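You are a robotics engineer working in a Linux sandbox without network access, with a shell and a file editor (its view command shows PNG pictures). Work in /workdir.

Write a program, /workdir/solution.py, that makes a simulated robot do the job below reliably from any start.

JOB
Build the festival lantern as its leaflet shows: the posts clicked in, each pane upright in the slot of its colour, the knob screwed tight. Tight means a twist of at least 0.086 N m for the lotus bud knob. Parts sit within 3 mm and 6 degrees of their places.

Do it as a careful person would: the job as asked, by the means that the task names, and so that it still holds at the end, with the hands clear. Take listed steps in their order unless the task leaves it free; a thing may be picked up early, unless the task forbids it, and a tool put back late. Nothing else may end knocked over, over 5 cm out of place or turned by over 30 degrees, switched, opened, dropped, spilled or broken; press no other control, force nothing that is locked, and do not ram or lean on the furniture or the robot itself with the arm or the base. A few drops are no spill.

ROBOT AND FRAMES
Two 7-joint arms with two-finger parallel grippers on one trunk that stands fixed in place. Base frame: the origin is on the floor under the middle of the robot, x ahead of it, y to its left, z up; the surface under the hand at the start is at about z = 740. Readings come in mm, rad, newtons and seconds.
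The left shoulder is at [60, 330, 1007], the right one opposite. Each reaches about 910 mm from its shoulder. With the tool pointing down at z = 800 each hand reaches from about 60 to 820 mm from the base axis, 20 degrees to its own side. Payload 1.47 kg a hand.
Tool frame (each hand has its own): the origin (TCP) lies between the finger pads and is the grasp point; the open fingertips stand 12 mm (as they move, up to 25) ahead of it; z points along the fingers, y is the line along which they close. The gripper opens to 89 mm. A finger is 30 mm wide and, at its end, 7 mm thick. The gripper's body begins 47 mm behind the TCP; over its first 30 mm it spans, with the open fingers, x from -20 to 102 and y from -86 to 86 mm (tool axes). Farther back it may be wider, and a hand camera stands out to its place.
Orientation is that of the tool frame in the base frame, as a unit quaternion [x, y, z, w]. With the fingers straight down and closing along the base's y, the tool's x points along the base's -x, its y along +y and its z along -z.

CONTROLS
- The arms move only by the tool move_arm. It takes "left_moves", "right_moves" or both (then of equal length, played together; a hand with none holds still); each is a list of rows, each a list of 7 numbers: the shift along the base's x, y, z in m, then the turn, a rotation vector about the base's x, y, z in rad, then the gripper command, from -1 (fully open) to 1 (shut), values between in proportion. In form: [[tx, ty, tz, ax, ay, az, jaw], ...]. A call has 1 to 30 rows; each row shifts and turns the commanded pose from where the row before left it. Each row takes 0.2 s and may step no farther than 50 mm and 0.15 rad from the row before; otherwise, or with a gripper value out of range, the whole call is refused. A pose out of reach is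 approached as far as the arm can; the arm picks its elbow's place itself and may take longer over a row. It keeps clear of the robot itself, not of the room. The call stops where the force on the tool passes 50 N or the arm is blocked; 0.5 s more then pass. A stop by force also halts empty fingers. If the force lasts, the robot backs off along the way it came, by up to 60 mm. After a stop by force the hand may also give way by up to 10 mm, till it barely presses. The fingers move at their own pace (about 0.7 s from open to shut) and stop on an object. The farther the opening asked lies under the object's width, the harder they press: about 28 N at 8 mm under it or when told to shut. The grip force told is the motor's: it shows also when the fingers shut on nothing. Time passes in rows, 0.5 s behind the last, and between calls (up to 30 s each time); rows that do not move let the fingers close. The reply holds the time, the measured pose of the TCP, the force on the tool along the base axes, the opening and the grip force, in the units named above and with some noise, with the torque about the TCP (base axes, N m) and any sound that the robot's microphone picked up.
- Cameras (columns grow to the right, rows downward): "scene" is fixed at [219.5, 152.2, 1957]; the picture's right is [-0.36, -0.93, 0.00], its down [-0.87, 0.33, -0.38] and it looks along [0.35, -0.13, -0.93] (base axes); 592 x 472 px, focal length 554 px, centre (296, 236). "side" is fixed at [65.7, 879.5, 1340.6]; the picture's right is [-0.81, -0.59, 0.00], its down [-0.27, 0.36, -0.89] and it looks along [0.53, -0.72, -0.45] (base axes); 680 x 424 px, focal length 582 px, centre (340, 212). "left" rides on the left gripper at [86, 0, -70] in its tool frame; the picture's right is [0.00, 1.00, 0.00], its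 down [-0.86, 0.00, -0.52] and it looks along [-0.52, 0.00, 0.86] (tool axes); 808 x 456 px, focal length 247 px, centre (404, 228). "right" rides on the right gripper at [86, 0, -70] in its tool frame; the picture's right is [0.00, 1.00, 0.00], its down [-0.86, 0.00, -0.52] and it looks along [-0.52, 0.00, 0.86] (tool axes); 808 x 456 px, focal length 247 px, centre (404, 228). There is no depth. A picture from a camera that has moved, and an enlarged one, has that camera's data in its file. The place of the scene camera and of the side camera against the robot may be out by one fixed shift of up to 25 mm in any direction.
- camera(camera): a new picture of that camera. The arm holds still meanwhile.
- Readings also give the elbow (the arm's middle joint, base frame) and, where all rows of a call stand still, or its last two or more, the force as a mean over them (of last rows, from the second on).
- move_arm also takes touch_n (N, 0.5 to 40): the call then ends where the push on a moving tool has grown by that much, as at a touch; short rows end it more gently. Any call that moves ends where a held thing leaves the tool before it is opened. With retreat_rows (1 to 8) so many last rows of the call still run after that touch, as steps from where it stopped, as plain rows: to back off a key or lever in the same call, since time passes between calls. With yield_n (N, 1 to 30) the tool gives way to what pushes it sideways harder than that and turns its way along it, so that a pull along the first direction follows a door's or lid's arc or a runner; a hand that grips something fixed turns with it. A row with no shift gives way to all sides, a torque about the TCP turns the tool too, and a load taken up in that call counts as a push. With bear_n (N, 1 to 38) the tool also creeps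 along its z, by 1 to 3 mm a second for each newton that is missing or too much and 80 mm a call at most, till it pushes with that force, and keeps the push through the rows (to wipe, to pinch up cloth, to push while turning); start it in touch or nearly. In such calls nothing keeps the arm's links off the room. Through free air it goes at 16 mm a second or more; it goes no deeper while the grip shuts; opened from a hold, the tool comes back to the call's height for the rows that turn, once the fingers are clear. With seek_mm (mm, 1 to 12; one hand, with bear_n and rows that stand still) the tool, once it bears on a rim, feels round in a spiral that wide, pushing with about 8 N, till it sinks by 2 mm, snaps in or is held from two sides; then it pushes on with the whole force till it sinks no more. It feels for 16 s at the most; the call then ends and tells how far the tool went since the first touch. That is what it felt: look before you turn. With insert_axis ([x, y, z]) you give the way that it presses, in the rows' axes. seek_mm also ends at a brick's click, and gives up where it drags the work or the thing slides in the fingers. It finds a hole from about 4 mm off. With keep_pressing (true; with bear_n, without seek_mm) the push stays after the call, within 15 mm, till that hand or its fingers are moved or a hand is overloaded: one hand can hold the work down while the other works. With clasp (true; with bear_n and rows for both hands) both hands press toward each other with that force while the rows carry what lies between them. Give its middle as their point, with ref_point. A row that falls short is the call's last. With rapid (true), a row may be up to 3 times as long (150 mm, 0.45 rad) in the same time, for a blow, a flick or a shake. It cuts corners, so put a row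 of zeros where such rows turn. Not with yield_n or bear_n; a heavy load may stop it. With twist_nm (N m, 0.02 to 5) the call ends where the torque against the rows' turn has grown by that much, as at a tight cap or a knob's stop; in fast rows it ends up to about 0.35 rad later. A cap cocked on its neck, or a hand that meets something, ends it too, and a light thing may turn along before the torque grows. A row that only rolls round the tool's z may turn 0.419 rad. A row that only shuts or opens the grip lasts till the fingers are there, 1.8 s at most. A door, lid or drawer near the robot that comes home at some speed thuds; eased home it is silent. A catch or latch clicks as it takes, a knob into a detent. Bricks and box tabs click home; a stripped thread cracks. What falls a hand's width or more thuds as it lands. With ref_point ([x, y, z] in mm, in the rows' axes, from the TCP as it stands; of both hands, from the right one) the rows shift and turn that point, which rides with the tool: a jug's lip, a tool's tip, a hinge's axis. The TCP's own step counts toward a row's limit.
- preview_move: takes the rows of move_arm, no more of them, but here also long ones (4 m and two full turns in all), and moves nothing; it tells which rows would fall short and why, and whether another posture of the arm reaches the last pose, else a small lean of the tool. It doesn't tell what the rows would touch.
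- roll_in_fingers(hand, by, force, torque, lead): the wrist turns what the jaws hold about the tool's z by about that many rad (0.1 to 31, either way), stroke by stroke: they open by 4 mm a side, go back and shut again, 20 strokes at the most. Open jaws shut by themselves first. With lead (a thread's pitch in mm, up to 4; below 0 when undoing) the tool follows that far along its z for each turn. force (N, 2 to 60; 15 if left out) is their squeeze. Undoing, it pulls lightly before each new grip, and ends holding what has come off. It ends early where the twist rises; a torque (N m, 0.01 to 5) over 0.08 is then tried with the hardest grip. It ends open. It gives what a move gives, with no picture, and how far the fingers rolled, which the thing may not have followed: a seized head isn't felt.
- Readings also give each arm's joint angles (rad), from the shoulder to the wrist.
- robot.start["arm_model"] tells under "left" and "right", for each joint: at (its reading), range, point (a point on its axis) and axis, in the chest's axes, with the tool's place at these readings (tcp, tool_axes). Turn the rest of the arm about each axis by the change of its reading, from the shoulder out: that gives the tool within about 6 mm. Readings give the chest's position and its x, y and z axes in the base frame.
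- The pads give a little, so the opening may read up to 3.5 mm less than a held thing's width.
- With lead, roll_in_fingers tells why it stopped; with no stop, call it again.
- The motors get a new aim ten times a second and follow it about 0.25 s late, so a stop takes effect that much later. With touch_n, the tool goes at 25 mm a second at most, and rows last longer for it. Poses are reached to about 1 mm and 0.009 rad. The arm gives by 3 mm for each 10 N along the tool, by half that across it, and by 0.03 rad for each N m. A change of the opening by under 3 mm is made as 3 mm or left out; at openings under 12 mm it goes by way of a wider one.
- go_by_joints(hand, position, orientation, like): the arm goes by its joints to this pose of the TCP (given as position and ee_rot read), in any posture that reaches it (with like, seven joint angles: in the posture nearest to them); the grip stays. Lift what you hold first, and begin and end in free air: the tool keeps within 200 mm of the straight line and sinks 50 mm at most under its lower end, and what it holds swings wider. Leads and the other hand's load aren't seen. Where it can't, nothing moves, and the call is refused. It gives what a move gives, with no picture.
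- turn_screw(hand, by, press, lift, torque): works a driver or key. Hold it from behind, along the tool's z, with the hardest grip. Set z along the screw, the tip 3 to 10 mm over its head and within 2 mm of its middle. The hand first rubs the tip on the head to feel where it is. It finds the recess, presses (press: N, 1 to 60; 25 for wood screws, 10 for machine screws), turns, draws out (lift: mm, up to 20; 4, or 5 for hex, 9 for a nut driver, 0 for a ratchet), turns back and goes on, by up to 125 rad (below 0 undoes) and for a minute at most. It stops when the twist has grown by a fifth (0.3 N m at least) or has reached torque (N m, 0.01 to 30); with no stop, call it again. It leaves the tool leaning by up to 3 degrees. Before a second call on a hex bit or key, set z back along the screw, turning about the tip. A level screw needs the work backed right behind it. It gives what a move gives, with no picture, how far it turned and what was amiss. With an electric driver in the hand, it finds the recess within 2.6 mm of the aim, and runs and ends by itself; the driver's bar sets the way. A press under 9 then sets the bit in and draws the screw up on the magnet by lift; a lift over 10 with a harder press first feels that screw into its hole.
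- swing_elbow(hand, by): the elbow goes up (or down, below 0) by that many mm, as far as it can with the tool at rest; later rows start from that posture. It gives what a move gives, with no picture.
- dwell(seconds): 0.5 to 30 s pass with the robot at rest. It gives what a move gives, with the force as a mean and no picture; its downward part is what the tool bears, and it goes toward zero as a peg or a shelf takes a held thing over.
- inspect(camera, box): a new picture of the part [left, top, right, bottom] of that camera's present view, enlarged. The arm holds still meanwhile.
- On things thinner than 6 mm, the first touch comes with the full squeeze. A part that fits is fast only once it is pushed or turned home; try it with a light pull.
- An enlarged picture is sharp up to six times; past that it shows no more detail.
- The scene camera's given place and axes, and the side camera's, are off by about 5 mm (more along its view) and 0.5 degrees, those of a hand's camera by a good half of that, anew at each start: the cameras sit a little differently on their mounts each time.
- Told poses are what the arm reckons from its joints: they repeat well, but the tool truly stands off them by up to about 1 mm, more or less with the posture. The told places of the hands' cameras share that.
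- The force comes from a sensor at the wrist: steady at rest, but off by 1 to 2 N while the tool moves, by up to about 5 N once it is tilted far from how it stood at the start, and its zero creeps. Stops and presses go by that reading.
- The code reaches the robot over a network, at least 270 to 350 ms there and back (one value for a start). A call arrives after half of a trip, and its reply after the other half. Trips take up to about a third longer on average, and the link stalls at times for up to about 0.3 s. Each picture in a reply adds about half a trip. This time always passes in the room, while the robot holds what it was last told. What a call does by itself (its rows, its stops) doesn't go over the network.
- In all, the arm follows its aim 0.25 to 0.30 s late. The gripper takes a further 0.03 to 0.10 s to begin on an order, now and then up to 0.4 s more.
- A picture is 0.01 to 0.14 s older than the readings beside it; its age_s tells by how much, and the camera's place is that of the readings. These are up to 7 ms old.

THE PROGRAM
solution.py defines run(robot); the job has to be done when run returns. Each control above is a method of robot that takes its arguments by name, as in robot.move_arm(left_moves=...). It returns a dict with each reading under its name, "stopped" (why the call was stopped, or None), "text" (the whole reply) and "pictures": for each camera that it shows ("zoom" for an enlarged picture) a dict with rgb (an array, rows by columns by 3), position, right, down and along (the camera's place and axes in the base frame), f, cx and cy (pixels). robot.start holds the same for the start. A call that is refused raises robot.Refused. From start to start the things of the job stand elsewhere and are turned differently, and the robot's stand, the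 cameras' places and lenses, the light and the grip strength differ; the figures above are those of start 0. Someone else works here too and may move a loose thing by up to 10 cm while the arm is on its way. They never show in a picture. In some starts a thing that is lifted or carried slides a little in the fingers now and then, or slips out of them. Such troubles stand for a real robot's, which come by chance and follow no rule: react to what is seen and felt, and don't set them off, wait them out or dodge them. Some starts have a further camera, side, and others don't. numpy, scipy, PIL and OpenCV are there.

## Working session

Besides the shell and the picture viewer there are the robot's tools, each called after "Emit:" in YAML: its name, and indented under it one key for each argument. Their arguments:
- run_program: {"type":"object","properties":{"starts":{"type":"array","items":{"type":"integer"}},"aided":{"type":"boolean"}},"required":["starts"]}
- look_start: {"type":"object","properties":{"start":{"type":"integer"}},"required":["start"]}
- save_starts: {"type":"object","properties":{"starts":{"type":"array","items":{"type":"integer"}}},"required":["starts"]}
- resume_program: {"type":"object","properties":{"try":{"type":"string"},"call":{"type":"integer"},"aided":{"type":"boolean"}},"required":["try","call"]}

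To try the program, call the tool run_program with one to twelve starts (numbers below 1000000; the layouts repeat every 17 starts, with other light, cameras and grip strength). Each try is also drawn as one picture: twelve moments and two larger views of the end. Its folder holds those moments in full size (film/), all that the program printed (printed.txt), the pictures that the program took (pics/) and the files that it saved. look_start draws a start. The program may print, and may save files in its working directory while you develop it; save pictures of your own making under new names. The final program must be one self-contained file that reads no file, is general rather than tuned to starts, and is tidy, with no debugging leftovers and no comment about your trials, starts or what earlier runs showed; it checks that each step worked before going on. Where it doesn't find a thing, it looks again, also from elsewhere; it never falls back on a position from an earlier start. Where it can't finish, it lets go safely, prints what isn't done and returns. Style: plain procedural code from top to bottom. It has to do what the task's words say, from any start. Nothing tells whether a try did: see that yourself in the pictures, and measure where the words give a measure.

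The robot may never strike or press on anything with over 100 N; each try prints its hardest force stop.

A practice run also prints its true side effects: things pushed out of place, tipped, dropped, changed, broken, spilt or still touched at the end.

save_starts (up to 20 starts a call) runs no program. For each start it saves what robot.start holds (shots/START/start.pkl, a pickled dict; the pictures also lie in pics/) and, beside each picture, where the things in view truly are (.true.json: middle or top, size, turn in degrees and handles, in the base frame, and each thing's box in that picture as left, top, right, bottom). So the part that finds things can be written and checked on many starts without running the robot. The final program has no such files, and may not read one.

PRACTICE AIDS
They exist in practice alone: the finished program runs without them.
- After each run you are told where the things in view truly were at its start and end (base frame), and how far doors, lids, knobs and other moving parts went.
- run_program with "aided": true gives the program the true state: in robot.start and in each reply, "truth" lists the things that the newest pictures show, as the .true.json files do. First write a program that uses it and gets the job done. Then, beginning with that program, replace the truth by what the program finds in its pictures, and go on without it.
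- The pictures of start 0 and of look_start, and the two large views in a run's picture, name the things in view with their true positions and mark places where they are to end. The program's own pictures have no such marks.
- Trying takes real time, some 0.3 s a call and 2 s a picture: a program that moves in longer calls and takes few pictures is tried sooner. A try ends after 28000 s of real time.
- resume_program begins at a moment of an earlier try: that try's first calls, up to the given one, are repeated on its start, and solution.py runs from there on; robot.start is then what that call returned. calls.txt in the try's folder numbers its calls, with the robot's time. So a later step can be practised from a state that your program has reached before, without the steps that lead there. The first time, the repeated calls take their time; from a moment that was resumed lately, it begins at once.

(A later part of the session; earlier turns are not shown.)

View /workdir/v/s90b.png

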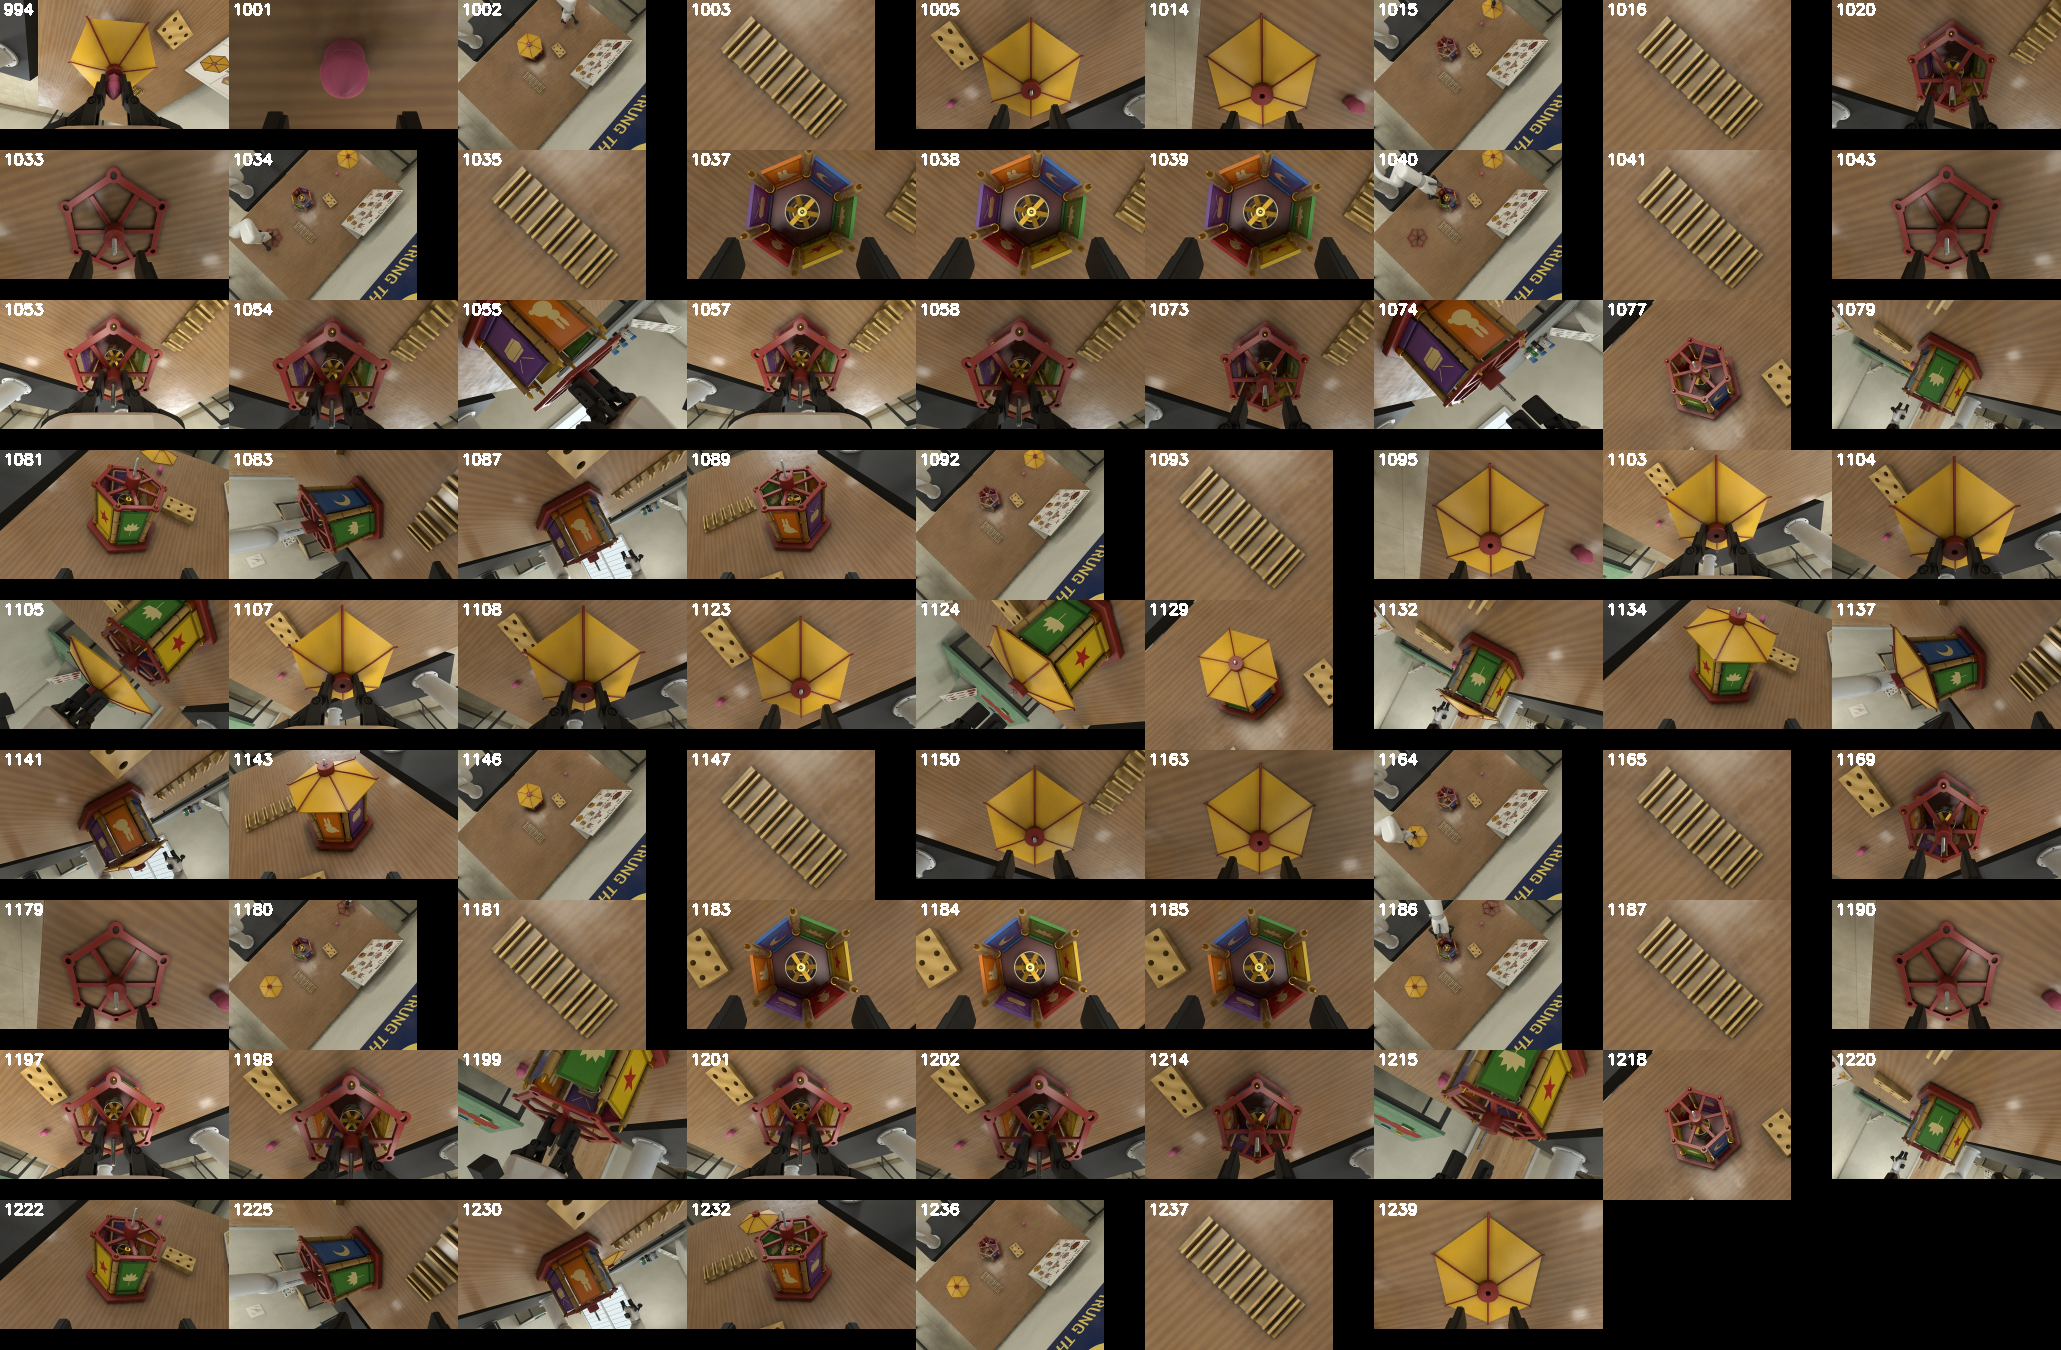

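```bash
cd /workdir && sed -n 255,373p src/57_fallen.py; ls *.py *.sh dev 2>/dev/null | tr '\n' ' '; cat mk.sh build.sh
```

```text
        if thing["host"]:
            find_lean(thing, views)
            fit(views, [resting(root_of(thing), 0.1), in_holder(thing)])
            edges, _, count = evidence([thing], views)
            for member in family(thing) if count > 200 and edges < 0.5 else ():
                member.update(host=None, lost=True)


def find_fallen(thing, least=1.2):
    """Looks for a part round where it was last known, however it has come to lie."""
    start, spot = thing["pose"], vec(*middle_of(thing)[:2], TABLE)
    views = look_round(spot)
    stations = [station for station in thing["stations"] if station["host"]]
    near = [other for other in known_things([thing])
            if other["host"] is None and not is_askew(other) and other["kind"] != "leaflet"
            and norm(other["pose"][0] - spot) < 300]
    fit(views, [resting(other) for other in near])
    for other in near:
        set_pose(other, at_rest(other, other["pose"]))
    poses = [pose for view in views[::3] for _, pose in likely_rests(thing, view, spot, 230)[:2]]
    poses += [start, *map(seat_pose, stations), *likely_poses(thing, views, spot)]
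    poses += likely_rods(thing, views, spot) if thing["kind"] == "post" else []
    fits = [found for pose in poses for found in fit_freely(thing, views, pose, near)]
    for poses_like in (rests_like, turns_like) if fits else ():
        set_pose(thing, max(fits, key=lambda found: found[0])[1])
        for pose in poses_like(thing):
            fits += fit_freely(thing, views, pose, near)
    merit, pose = max(fits, key=lambda found: found[0], default=(0, start))
    thing["lost"] = merit < least
    set_pose(thing, start if thing["lost"] else pose)
    if thing["lost"]:
        return False
    if thing["kind"] == "pane":
        tell_top(thing, views)
    pose = thing["pose"]
    if not any(is_near_seat(thing, station) and fit_seated(thing, station, views)
               for station in stations):
        set_pose(thing, pose)
        thing.update(lost=False, failures=[])
        if not is_askew(thing):
            set_pose(thing, at_rest(thing, pose))
    review([other for other in known_things([thing])
            if norm((middle_of(other) - middle_of(thing))[:2]) < 150], views)
    return True


def find_rolled(thing):
    """Looks for a part all over the table, and closely at each new spot where it seems to be."""
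    start = thing["pose"]
    searched = [middle_of(thing)]
    for view in lookouts():
        if find(thing, view):
            thing["lost"] = True
            if norm((middle_of(thing) - searched)[:, :2]).min() > 100:
                searched.append(middle_of(thing))
                if find_fallen(thing):
                    return True
    set_pose(thing, start)
    return False


def find_missing():
    """Finds again whatever has dropped out of a hand or is not where it was."""
    return find_lost([THINGS[name] for name in HOLDERS]) and all(
        find_fallen(thing) or find_rolled(thing) or find_fallen(thing, 1.05)
        for thing in THINGS.values() if thing["lost"] and thing["host"] is None)


def line_up(views, thing):
    """Shifts each view that shows enough of a thing till it shows it just where it is posed."""
    home = thing["pose"]
    for view in views:
        if evidence(firm_family(thing), [view])[2] > 100:
            search(thing, [view], 4, 0.03)
            fit([view], [afloat(thing, 1.5)])
            view["told"] = compose(compose(home, invert(thing["pose"])), view["told"])
            set_pose(thing, home)


def find_tip(pane, views):
    """Sets a pane upright, or tipped against either rail where the views clearly show that."""
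    base, (foot, axes), fits = THINGS["base"], seat_pose(pane["station"]), [(0.73, 0, 0)]
    home = base["pose"]
    for lean, along in grid((0, 6.7 * DEG, -6.7 * DEG), (0, 3, -3)):
        set_pose(pane, (foot + along * axes[:, 0], turn(lean * axes[:, 0]) @ axes))
        fit(views, [resting(base, 1.0), in_holder(pane)])
        fits.append((evidence([pane], views)[0] + (0 if lean else 0.15), lean, along))
        set_pose(base, home)
    _, lean, along = max(fits)
    set_pose(pane, (foot + along * axes[:, 0], turn(lean * axes[:, 0]) @ axes))


def twist_of(roof):
    """How far the roof, which may spin on its stud, is from having its corners over the posts."""
    return wrap(heading((THINGS["base"]["pose"][1].T @ roof["pose"][1])[:, 0]), 60 * DEG)


def look_over_lantern():
    """Measures from round the covered lantern how its panes lean and how its roof is turned.
    Frame and roof have play, so the base is measured without them."""
    base, frame, roof = THINGS["base"], THINGS["frame"], THINGS["roof"]
    views = look_round(base["pose"][0], (260, 340), (900, 970), (0.7, 1.1))
    set_pose(base, at_rest(base, base["pose"]))
    for post in of_kind("post"):
        set_pose(post, seat_pose(post["station"]))
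    on_base, frame["host"] = compose(invert(base["pose"]), frame["pose"]), None
    search(base, views, 8, 0.3)
    fit(views, [resting(base, 1.5)])
    set_pose(base, at_rest(base, base["pose"]))
    set_pose(frame, compose(base["pose"], on_base))
    if roof["host"] == "frame":
        find_twist(roof, views)
        fit(views, [resting(roof, 2.0)])
    line_up(views, base)
    for pane in of_kind("pane"):
        find_tip(pane, views)
    frame["host"] = "base"


build.sh lg.sh mk.sh mont.py show.py solution.py tr.py  dev: cal003.npy cases.py ck.py collect.py drop.py e1.py e2.py e3.py ed.py emb.py fake.py fake2.py fn.py g1.py g2.py geo.py lib0.py log.py off.py peek.py pk.py pk2.py pose.py slides.py sv.py t1.py t10.py t11.py t12.py t13.py t14.py t15.py t16.py t17.py t18.py t19.py t2.py t20.py t21.py t22.py t23.py t24.py t25.py t26.py t27.py t28.py t29.py t3.py t30.py t31.py t32.py t33.py t7.py t8.py t9.py top.sh why.py x1.py x2.py x3.py x_bump.py x_cover.py x_room.py x_stuck.py x_twist.py x_unscrew.py #!/bin/bash
# mk.sh [RUN CALL] : dev build with logging; with RUN CALL embeds that checkpoint. env STOP=n stops before the n+1th step
cd /workdir; : > /tmp/ck.py
if [ -n "$1" ]; then echo "CHECKPOINT='$(base64 -w0 $(ls -d runs/$1 runs/$1* 2>/dev/null | head -1)/ck$2.bin)'" > /tmp/ck.py; fi
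[ -n "$STOP" ] && echo "STOP_AFTER=$STOP" >> /tmp/ck.py
./build.sh /tmp/ck.py dev/log.py $EXTRA
#!/bin/bash
# build.sh [dev file...]: solution.py = src + dev tails
cd /workdir; cat src/*.py "$@" > solution.py; python3 -m py_compile solution.py
```

```bash
cd /workdir && sed -n 1,415p src/40_vision.py
```

```text
# ---------------------------------------------------------------- pictures

def camera_pose(picture):
    axes = np.array([picture["right"], picture["down"], picture["along"]], float).T
    return vec(*picture["position"]), Rotation.from_matrix(axes).as_matrix()


def make_view(camera, picture):
    """A picture with its camera's data, colour-balanced on the table's wood."""
    view = {"camera": camera, "told": camera_pose(picture), "error": ORIGIN, "f": picture["f"],
            "centre": vec(picture["cx"], picture["cy"]) - 0.5, "maps": {},
            "rgb": np.asarray(picture["rgb"], np.float32), **robot_in_view(camera)}
    if camera not in STATE["gains"]:
        table = grid(range(260, 1000, 12), range(-620, 620, 12), [TABLE])
        table = table[in_sight(view, table, [])]
        if len(table) > 50:
            wood = np.median(sample(view["rgb"], project(view, table)), axis=0)
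            STATE["gains"][camera] = (vec(130, 98, 66) / wood).astype(np.float32)
    view["rgb"] = view["rgb"] * STATE["gains"].get(camera, 1)
    return view


def robot_in_view(camera):
    """The grippers as boxes and the arms as balls, for telling what they hide from a camera."""
    grippers, balls = {}, np.zeros((0, 4))
    for hand in HANDS:
        boxes = hand_boxes(STATE[hand + "_width"])
        if hand == camera:
            boxes = boxes[:9]
        else:
            middles, radii = arm_balls(hand, np.array([STATE[hand + "_joint angles"]]))
            balls = np.r_[balls, np.c_[middles[0], radii + 10]]
        planes = [np.r_[np.c_[-LEVEL, low], np.c_[LEVEL, -high]] for low, high in boxes]
        grippers[hand] = np.array(planes), tool_pose(hand)
    return {"grippers": grippers, "balls": balls}


def eye_of(view):
    return compose(compose(view["told"], STATE["mounts"][view["camera"]]), view["error"])


def project(view, points):
    seen = carry(invert(eye_of(view)), points)
    return view["centre"] + view["f"] * seen[..., :2] / np.maximum(seen[..., 2:], 1)


def pixel_size(view, points):
    return np.maximum(carry(invert(eye_of(view)), points)[..., 2], 1) / view["f"]


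def sample(image, pixels):
    """The image's values at any array of pixels; zero outside it."""
    flat = pixels.reshape(-1, 2).astype(np.float32)
    rows = np.resize(flat, (len(flat) // 1000 + 1, 1000, 2))
    values = cv2.remap(image, rows, None, cv2.INTER_LINEAR).reshape(-1, *image.shape[2:])
    return values[:len(flat)].reshape(pixels.shape[:-1] + image.shape[2:])


def photo(camera, points=None):
    """A new view; with points, enlarged to the part that holds them. None if they are not in it."""
    if points is None:
        return make_view(camera, STATE["robot"].camera(camera=camera)["pictures"][camera])
    lens = lens_of(camera)
    size = vec(*lens["rgb"].shape[1::-1])
    pixels = project(lens, points)
    low, high = np.clip(pixels.min(0), 0, size), np.clip(pixels.max(0), 0, size)
    if (high - low).min() < 4:
        return None
    half = np.maximum((high - low) / 2 + 3, size / 12)
    box = np.r_[np.maximum((low + high) / 2 - half, 0), np.minimum((low + high) / 2 + half, size)]
    reply = STATE["robot"].inspect(camera=camera, box=[int(edge) for edge in box])
    return make_view(camera, reply["pictures"]["zoom"])


def lens_of(camera):
    """A camera's first view, moved to where the camera and the arms are now."""
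    first = STATE["first views"][camera]
    if camera in HANDS:
        first = lens_at(first, tool_pose(camera))
    return dict(first, **robot_in_view(camera))


def lens_at(view, tool):
    """A hand's view as it would be with the tool at another pose."""
    planes, pose = view["grippers"][view["camera"]]
    return dict(view, told=compose(tool, compose(invert(pose), view["told"])),
                grippers={**view["grippers"], view["camera"]: (planes, tool)})


def room_round(things, margin):
    """Points that enclose the things with a margin."""
    skin = skin_of(things)
    return (skin[thinned(len(skin), 300), None] + margin * np.r_[LEVEL, -LEVEL]).reshape(-1, 3)


# ---------------------------------------------------------------- what a camera can see

def behind(solids, pose, points, eye):
    """Which points are hidden from the eye by convex solids that stand at the pose."""
    points, eye = carry(invert(pose), points), carry(invert(pose), eye)
    at_point = (solids[..., :3] @ points.T + solids[..., 3:] + 0.3).astype(np.float32)
    at_eye = (solids[..., :3] @ eye + solids[..., 3] + 0.3).astype(np.float32)[..., None]
    crossing = at_point / (at_point - at_eye + 1e-6)
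    enters = np.where(at_point > 0, np.where(at_eye > 0, 2, crossing), 0).max(1)
    leaves = np.where(at_eye > 0, crossing, 1).min(1)
    return (enters < leaves).any(0)


def passes_balls(balls, points, eye):
    """For each ball (middle, radius) and each point: whether the line of sight meets the ball."""
    rays, middles = points - eye, balls[:, :3] - eye
    lengths, along = (rays * rays).sum(1), middles @ rays.T
    share = np.clip(along / lengths, 0, 1)
    gaps = (middles * middles).sum(1)[:, None] - 2 * share * along + share ** 2 * lengths
    return gaps < balls[:, 3:] ** 2


def in_picture(view, points):
    pixels = project(view, points)
    inside = ((pixels > 4) & (pixels < vec(*view["rgb"].shape[1::-1]) - 5)).all(1)
    return inside & (pixel_size(view, points) * view["f"] > 25)


def in_sight(view, points, things):
    """Which points lie in the picture and are hidden neither by the things nor by the robot."""
    eye = eye_of(view)[0]
    seen = in_picture(view, points) & ~passes_balls(view["balls"], points, eye).any(0)
    blocks = [(planes, tool, tool[0], 190) for planes, tool in view["grippers"].values()]
    blocks += [(thing["shape"]["solids"], thing["pose"], middle_of(thing), thing["shape"]["radius"])
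               for thing in things]
    balls = np.reshape([[*middle, radius] for _, _, middle, radius in blocks], (-1, 4))
    for (solids, pose, _, _), near in zip(blocks, passes_balls(balls, points, eye)):
        near &= seen
        if near.any():
            seen[near] = ~behind(solids, pose, points[near], eye)
    return seen


def with_others(view, things):
    """The things and all else that may hide them."""
    return things if view.get("alone") else things + known_things(things)


def outline(thing, eye):
    """Points with directions on the thing's edges and, as the eye sees them, its round sides."""
    shape, eye = thing["shape"], carry(invert(thing["pose"]), eye)
    middles, radius, slope = shape["rods"][:, :3], shape["rods"][:, 3], shape["rods"][:, 4]
    to_eye = eye - middles
    cosine = (radius + slope * to_eye[:, 2]) / np.maximum(norm(to_eye[:, :2]), 1e-6)
    edges = [shape["edges"]]
    for side in (-1, 1):
        angle = np.arctan2(to_eye[:, 1], to_eye[:, 0]) + side * np.arccos(np.clip(cosine, -1, 1))
        outward = np.c_[np.cos(angle), np.sin(angle), 0 * angle]
        edges.append(np.c_[middles + radius[:, None] * outward,
                           unit(slope[:, None] * outward + UP)][np.abs(cosine) < 0.9])
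    edges = np.vstack(edges)
    return carry(thing["pose"], edges[:, :3]), edges[:, 3:] @ thing["pose"][1].T


def edges_in_sight(view, things, most):
    """Edge points that the view shows, with the normals of the planes through them and the eye."""
    eye = eye_of(view)[0]
    points, directions = map(np.vstack, zip(*[outline(thing, eye) for thing in things]))
    normals = np.cross(directions, unit(points - eye))
    keep = np.flatnonzero((norm(normals) > 0.25) & in_picture(view, points))
    keep = keep[thinned(len(keep), 2 * most)]
    keep = keep[in_sight(view, points[keep], with_others(view, things))]
    keep = keep[thinned(len(keep), most)]
    return points[keep], unit(normals[keep])


def dots_in_sight(view, things, most):
    """Points of the things' skins that the view shows, with their colours' numbers."""
    rows, total = [], sum(len(thing["shape"]["dots"]) for thing in things)
    for thing in things:
        dots = thing["shape"]["dots"]
        dots = dots[:4 * most * len(dots) // total + 1]
        points, normals = carry(thing["pose"], dots[:, :3]), dots[:, 3:6] @ thing["pose"][1].T
        colours = dots[:, 6].copy()
        if thing["colour"]:
            colours[:] = COLOUR_NAMES.index(thing["colour"])
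        facing = (normals * unit(eye_of(view)[0] - points)).sum(1) > 0.15
        rows.append(np.c_[points, colours][facing])
    rows = np.vstack(rows)
    rows = rows[in_sight(view, rows[:, :3], with_others(view, things))]
    rows = rows[thinned(len(rows), most)]
    return rows[:, :3], rows[:, 3].astype(int)


def across_edges(view, normals):
    """The direction in the picture across each edge."""
    return unit((normals @ eye_of(view)[1])[:, :2])


# ---------------------------------------------------------------- colours and edges

def chroma(rgb):
    logs = np.log(rgb + 12)
    return logs[..., :2] - logs[..., 1:]


def colour_distance(tints, name):
    if name == "dyed":
        return np.min([colour_distance(tints, colour) for colour in PANE_ORDER], axis=0)
    dull, strong = np.reshape(COLOURS[name], (2, 2)).astype(np.float32)
    share = np.clip((tints - dull) @ (strong - dull) / norm(strong - dull) ** 2, 0, 1)
    return norm(tints - dull - share[..., None] * (strong - dull))


def likeness(tints, name):
    """From 0 to 1, how much these tints are of this colour rather than of the table's."""
    own, wood = (1 / (1 + (colour_distance(tints, n) / 0.12) ** 2) for n in (name, "wood"))
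    if name == "wood":
        return own
    foreign = np.clip(1 - 2.5 * wood, 0, 1)
    return 0.8 * own ** 2 / (own ** 2 + wood ** 2 + 0.05) + 0.2 * foreign


def shrunk(image, factor):
    small = cv2.resize(image, None, fx=1 / factor, fy=1 / factor, interpolation=cv2.INTER_AREA)
    return cv2.GaussianBlur(small, (0, 0), 0.6)


def shrink_for(view, point, step):
    """By what factor a view is shrunk so that a pixel at the point is about a step wide."""
    return int(np.clip(step / pixel_size(view, point), 1, min(view["rgb"].shape[:2]) / 4))


def scaled_map(view, name, shrink):
    """A colour's likeness, or the edges' doubled directions, in the view shrunk by a factor."""
    maps = view["maps"]
    if (name, shrink) not in maps and name == "edges":
        logs = np.log(shrunk(view["rgb"], shrink) + 25)
        across, down = cv2.Sobel(logs, -1, 1, 0) / 8, cv2.Sobel(logs, -1, 0, 1) / 8
        field = np.dstack([(across ** 2 - down ** 2).sum(2), (2 * across * down).sum(2)])
        maps[name, shrink] = cv2.GaussianBlur(field / (norm(field)[..., None] + 0.004), (0, 0), 0.5)
    elif (name, shrink) not in maps:
        first = 2 if shrink > 3 else 1
        if (name, -first) not in maps:
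            maps[name, -first] = likeness(chroma(shrunk(view["rgb"], first)), name)
        maps[name, shrink] = shrunk(maps[name, -first].astype(np.float32), shrink / first)
    return maps[name, shrink]


def sample_map(view, name, shrink, pixels):
    return sample(scaled_map(view, name, shrink), (pixels + 0.5) / shrink - 0.5)


def edge_offsets(view, points, normals, reach):
    """How far, in mm across each edge, the picture shows it from its place; and if it does."""
    if "smooth" not in view["maps"]:
        view["maps"]["smooth"] = np.log(cv2.GaussianBlur(view["rgb"], (0, 0), 0.8) + 25)
    pixels, across = project(view, points), across_edges(view, normals)
    size = pixel_size(view, points) * norm((normals @ eye_of(view)[1])[:, :2])
    width = np.maximum(reach / size, 1.2)
    steps = np.linspace(-2, 2, 33)
    line = pixels[:, None] + (width[:, None] * steps)[..., None] * across[:, None]
    slope = 0
    for aside in (-1.5, 0, 1.5):
        here = line + aside * (across[:, ::-1] * (1, -1))[:, None]
        half = (np.maximum(width / 8, 0.8)[:, None] * across)[:, None]
        slope = slope + (sample(view["maps"]["smooth"], here + half)
                         - sample(view["maps"]["smooth"], here - half)) / 3
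    slope = norm(slope)
    before, middle, after = slope[:, :-2], slope[:, 1:-1], slope[:, 2:]
    peaks = (middle > before) & (middle >= after) & (middle > 0.03)
    merit = peaks * np.minimum(middle, 0.3) * np.exp(-steps[1:-1] ** 2)
    best = np.arange(len(points)), merit.argmax(1)
    fine = 0.5 * (before - after)[best] / np.minimum((before - 2 * middle + after)[best], -1e-6)
    return (steps[1:-1][best[1]] + np.clip(fine, -1, 1) / 8) * width * size, peaks[best]


def evidence(things, views):
    """The shares of the things' edges and colours that the views bear out; the edges' count."""
    found, alike = [np.zeros(0)], [np.zeros(0)]
    for view in views:
        points, normals = edges_in_sight(view, things, 400)
        dots, colours = dots_in_sight(view, things, 200)
        if len(points) < 8 or not len(dots):
            continue
        offsets, seen = edge_offsets(view, points, normals, 1.0)
        found.append(seen & (np.abs(offsets) < 0.45 + 0.5 * pixel_size(view, points)))
        tints = chroma(sample(view["rgb"], project(view, dots)))
        alike += [likeness(tints[colours == c], COLOUR_NAMES[c]) for c in set(colours)]
    found, alike = np.concatenate(found), np.concatenate(alike)
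    return (found.mean(), alike.mean(), len(found)) if len(found) else (0.0, 0.0, 0)


# ---------------------------------------------------------------- fitting shapes to pictures

def pivot_of(thing):
    """What a thing turns about: the finger pads, its foot in a holder, or else its middle."""
    if thing["host"] in HANDS:
        return carry(tool_pose(thing["host"]), vec(0, 0, 12))
    return thing["pose"][0] if thing["host"] else middle_of(thing)


def surround(view, things, margin):
    """Points that the view shows just outside the things' outline."""
    skin, eye = skin_of(things), eye_of(view)
    seen = carry(invert(eye), skin[thinned(len(skin), 400)])
    depth = max(seen[:, 2].mean(), 1)
    flat = seen[:, :2] / np.maximum(seen[:, 2:], 1) * depth
    around = ring_of(1, 0, 24)[:, :2]
    farthest = flat[(around @ flat.T).argmax(1)] + margin * around
    farthest = np.r_[farthest, (farthest + np.roll(farthest, 1, 0)) / 2]
    return carry(eye, np.c_[farthest, np.full(48, depth)])


def sweep(thing, view, shifts, turns, step, most_dots, most_edges=0):
    """Scores the thing at each shift and each turn about its pivot."""
    start, pivot = thing["pose"], pivot_of(thing)
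    members = family(thing) if step > 1.2 else firm_family(thing)
    shrink = shrink_for(view, middle_of(thing), step)
    scores = np.zeros((len(turns), len(shifts)))
    for row, rotation in zip(scores, turns):
        set_pose(thing, pivoted(start, turn(rotation), pivot))
        dots, colours = dots_in_sight(view, members, most_dots)
        for colour in set(colours):
            pixels = project(view, dots[colours == colour] + shifts[:, None])
            row += sample_map(view, COLOUR_NAMES[colour], shrink, pixels).sum(1) / (len(dots) + 5)
        if thing["host"] is None:
            pixels = project(view, surround(view, members, 3 + step) + shifts[:, None])
            row += 0.4 * (sample_map(view, "wood", shrink, pixels).mean(1) - 1)
        if most_edges:
            points, normals = edges_in_sight(view, members, most_edges)
            x, y = across_edges(view, normals).T
            field = sample_map(view, "edges", shrink, project(view, points + shifts[:, None]))
            row += (field * np.c_[x * x - y * y, 2 * x * y]).sum((1, 2)) / (len(points) + 10)
    set_pose(thing, start)
    return scores


def search(thing, views, reach, swing):
    """Moves a thing to its best place within the reach and swing, and gives the score.

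    A resting thing moves in the table's plane, a held one in that of the finger pads."""
    radius, fold, axes = thing["shape"]["radius"], thing["shape"]["fold"], LEVEL
    if thing["host"] in HANDS:
        axes = tool_pose(thing["host"])[1][:, [2, 0, 1]]
    elif is_upright(thing["pose"]):
        swing = min(swing, math.pi / fold) if fold else 0.0
    finest = max(1.0, 0.7 * pixel_size(views[0], middle_of(thing)))
    while True:
        step = max(reach / 11, swing * radius / 28, finest)
        shifts = grid(span(reach, step), span(reach, step), [0]) @ axes.T
        turns = np.outer(span(swing, 2 * step / radius), axes[:, 2])
        scores = np.mean([sweep(thing, view, shifts, turns, step, 150, 250) for view in views], 0)
        row, column = np.unravel_index(scores.argmax(), scores.shape)
        set_pose(thing, shifted(pivoted(thing["pose"], turn(turns[row]), pivot_of(thing)),
                                shifts[column]))
        if step <= finest:
            return scores.max()
        reach, swing = min(reach, 2 * step), min(swing, 4 * step / radius)


def freedom(shifts, turns, axes=LEVEL):
    """How far something may be off: mm along and degrees about these axes, as a weight matrix."""
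    weights = np.zeros((6, 6))
    weights[:3, :3] = axes / np.square(shifts) @ axes.T
    weights[3:, 3:] = axes / np.square(np.multiply(turns, DEG)) @ axes.T
    return weights


def fit(views, free, reaches=(2.5, 1.5, 1.0, 0.7, 0.7)):
    """Fits things to the edges in the views by robust least squares.

    free lists (thing, pivot, freedom); each thing's riders go with it. Each view may be a little
    off as well, the first hand's least. Gives the covariance of the things' poses."""
    weights = [weight for _, _, weight in free]
    for view in views:
        shift, angle = (0.8, 0.15) if view["camera"] in HANDS else (2.0, 0.1)
        if view["camera"] == views[0]["camera"] in HANDS:
            shift, angle = 0.1, 0.03
        weights.append(freedom([shift] * 3, [angle] * 3))
        view["error"] = ORIGIN
    prior = np.zeros((6 * len(weights), 6 * len(weights)))
    for k, weight in enumerate(weights):
        prior[6 * k:6 * k + 6, 6 * k:6 * k + 6] = weight
    pivots = [carry(invert(thing["pose"]), pivot) for thing, pivot, _ in free]
    moved = np.zeros(len(prior))
    for reach in reaches:
        matrix, pull = prior.copy(), -prior @ moved
        for (v, view), (k, (thing, _, _)) in itertools.product(enumerate(views), enumerate(free)):
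            points, normals = edges_in_sight(view, firm_family(thing), 500)
            if len(points) < 8:
                continue
            offsets, seen = edge_offsets(view, points, normals, reach)
            eye, size = eye_of(view), pixel_size(view, points)
            rows = np.zeros((len(points), len(weights), 6))
            rows[:, k] = np.c_[normals, np.cross(points - carry(thing["pose"], pivots[k]), normals)]
            rows[:, len(free) + v] = -np.c_[normals @ eye[1],
                                            np.cross(points - eye[0], normals) @ eye[1]]
            rows = rows.reshape(len(points), -1)
            trust = seen / (1 + (offsets / np.maximum(0.5 * reach, 0.5 * size)) ** 2)
            trust *= min(0.5, 60 / len(points)) / (0.2 ** 2 + (0.4 * size) ** 2)
            matrix += rows.T * trust @ rows
            pull += rows.T @ (trust * offsets)
        step = np.linalg.solve(matrix, pull)
        moved += step
        changes = [(change[:3], turn(change[3:])) for change in step.reshape(-1, 6)]
        for (thing, _, _), pivot, (shift, rotation) in zip(free, pivots, changes):
            pose = pivoted(thing["pose"], rotation, carry(thing["pose"], pivot))
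            set_pose(thing, shifted(pose, shift))
        for view, change in zip(views, changes[len(free):]):
            view["error"] = compose(view["error"], change)
    return np.linalg.inv(matrix)[:6 * len(free), :6 * len(free)]


def resting(thing, reach=6.0):
    """A thing that is free only to shift and turn on what it stands on, as fit takes it."""
    yaw = 0.01 if is_upright(thing["pose"]) and not thing["shape"]["fold"] else 8
    return thing, middle_of(thing), freedom([reach, reach, 0.3], [0.08, 0.08, yaw])
```

```bash
cd /workdir && md5sum solution.py runs/052_start*/solution.py | cut -c1-32 | uniq -c; grep -nE "^import|^from|\bopen\(|print\(|truth|pickle|imwrite|np\.load|np\.save|CHECKPOINT|STOP_AFTER|^TWIST" solution.py; python3 -m pyflakes solution.py 2>&1 | head -5; for d in runs/052_start*; do echo -n "$(basename $d) rolls=$(grep -c roll_in $d/calls.txt) "; tail -n1 $d/calls.txt; done
```

```text
     13 2f370f43a98c261bcf261bdbe1be57ab
6:import itertools
7:import math
9:import cv2
10:import numpy as np
11:from scipy.ndimage import gaussian_filter
12:from scipy.optimize import least_squares, linear_sum_assignment
13:from scipy.spatial import ConvexHull, cKDTree
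14:from scipy.spatial.transform import Rotation
25:TWIST = 0.13   # N m; safely over the 0.086 that counts as tight
3309:    print("The lantern is built." if undone is None else f"Not done: {undone}, and what follows.")
python3.13: No module named pyflakes
052_start87 rolls=4 839 1690.5 s move_arm
052_start88 rolls=4 794 1652.1 s move_arm
052_start89 rolls=4 1049 2032.0 s move_arm
052_start90 rolls=11 1315 2995.2 s move_arm
052_start91 rolls=4 884 1834.5 s move_arm
052_start92 rolls=4 963 2021.8 s move_arm
052_start93 rolls=4 908 1793.2 s move_arm
052_start94 rolls=4 888 1753.2 s move_arm
052_start95 rolls=4 1100 2191.9 s move_arm
052_start96 rolls=4 1018 2010.1 s move_arm
052_start97 rolls=4 889 1758.5 s move_arm
052_start98 rolls=4 844 1736.7 s move_arm
```

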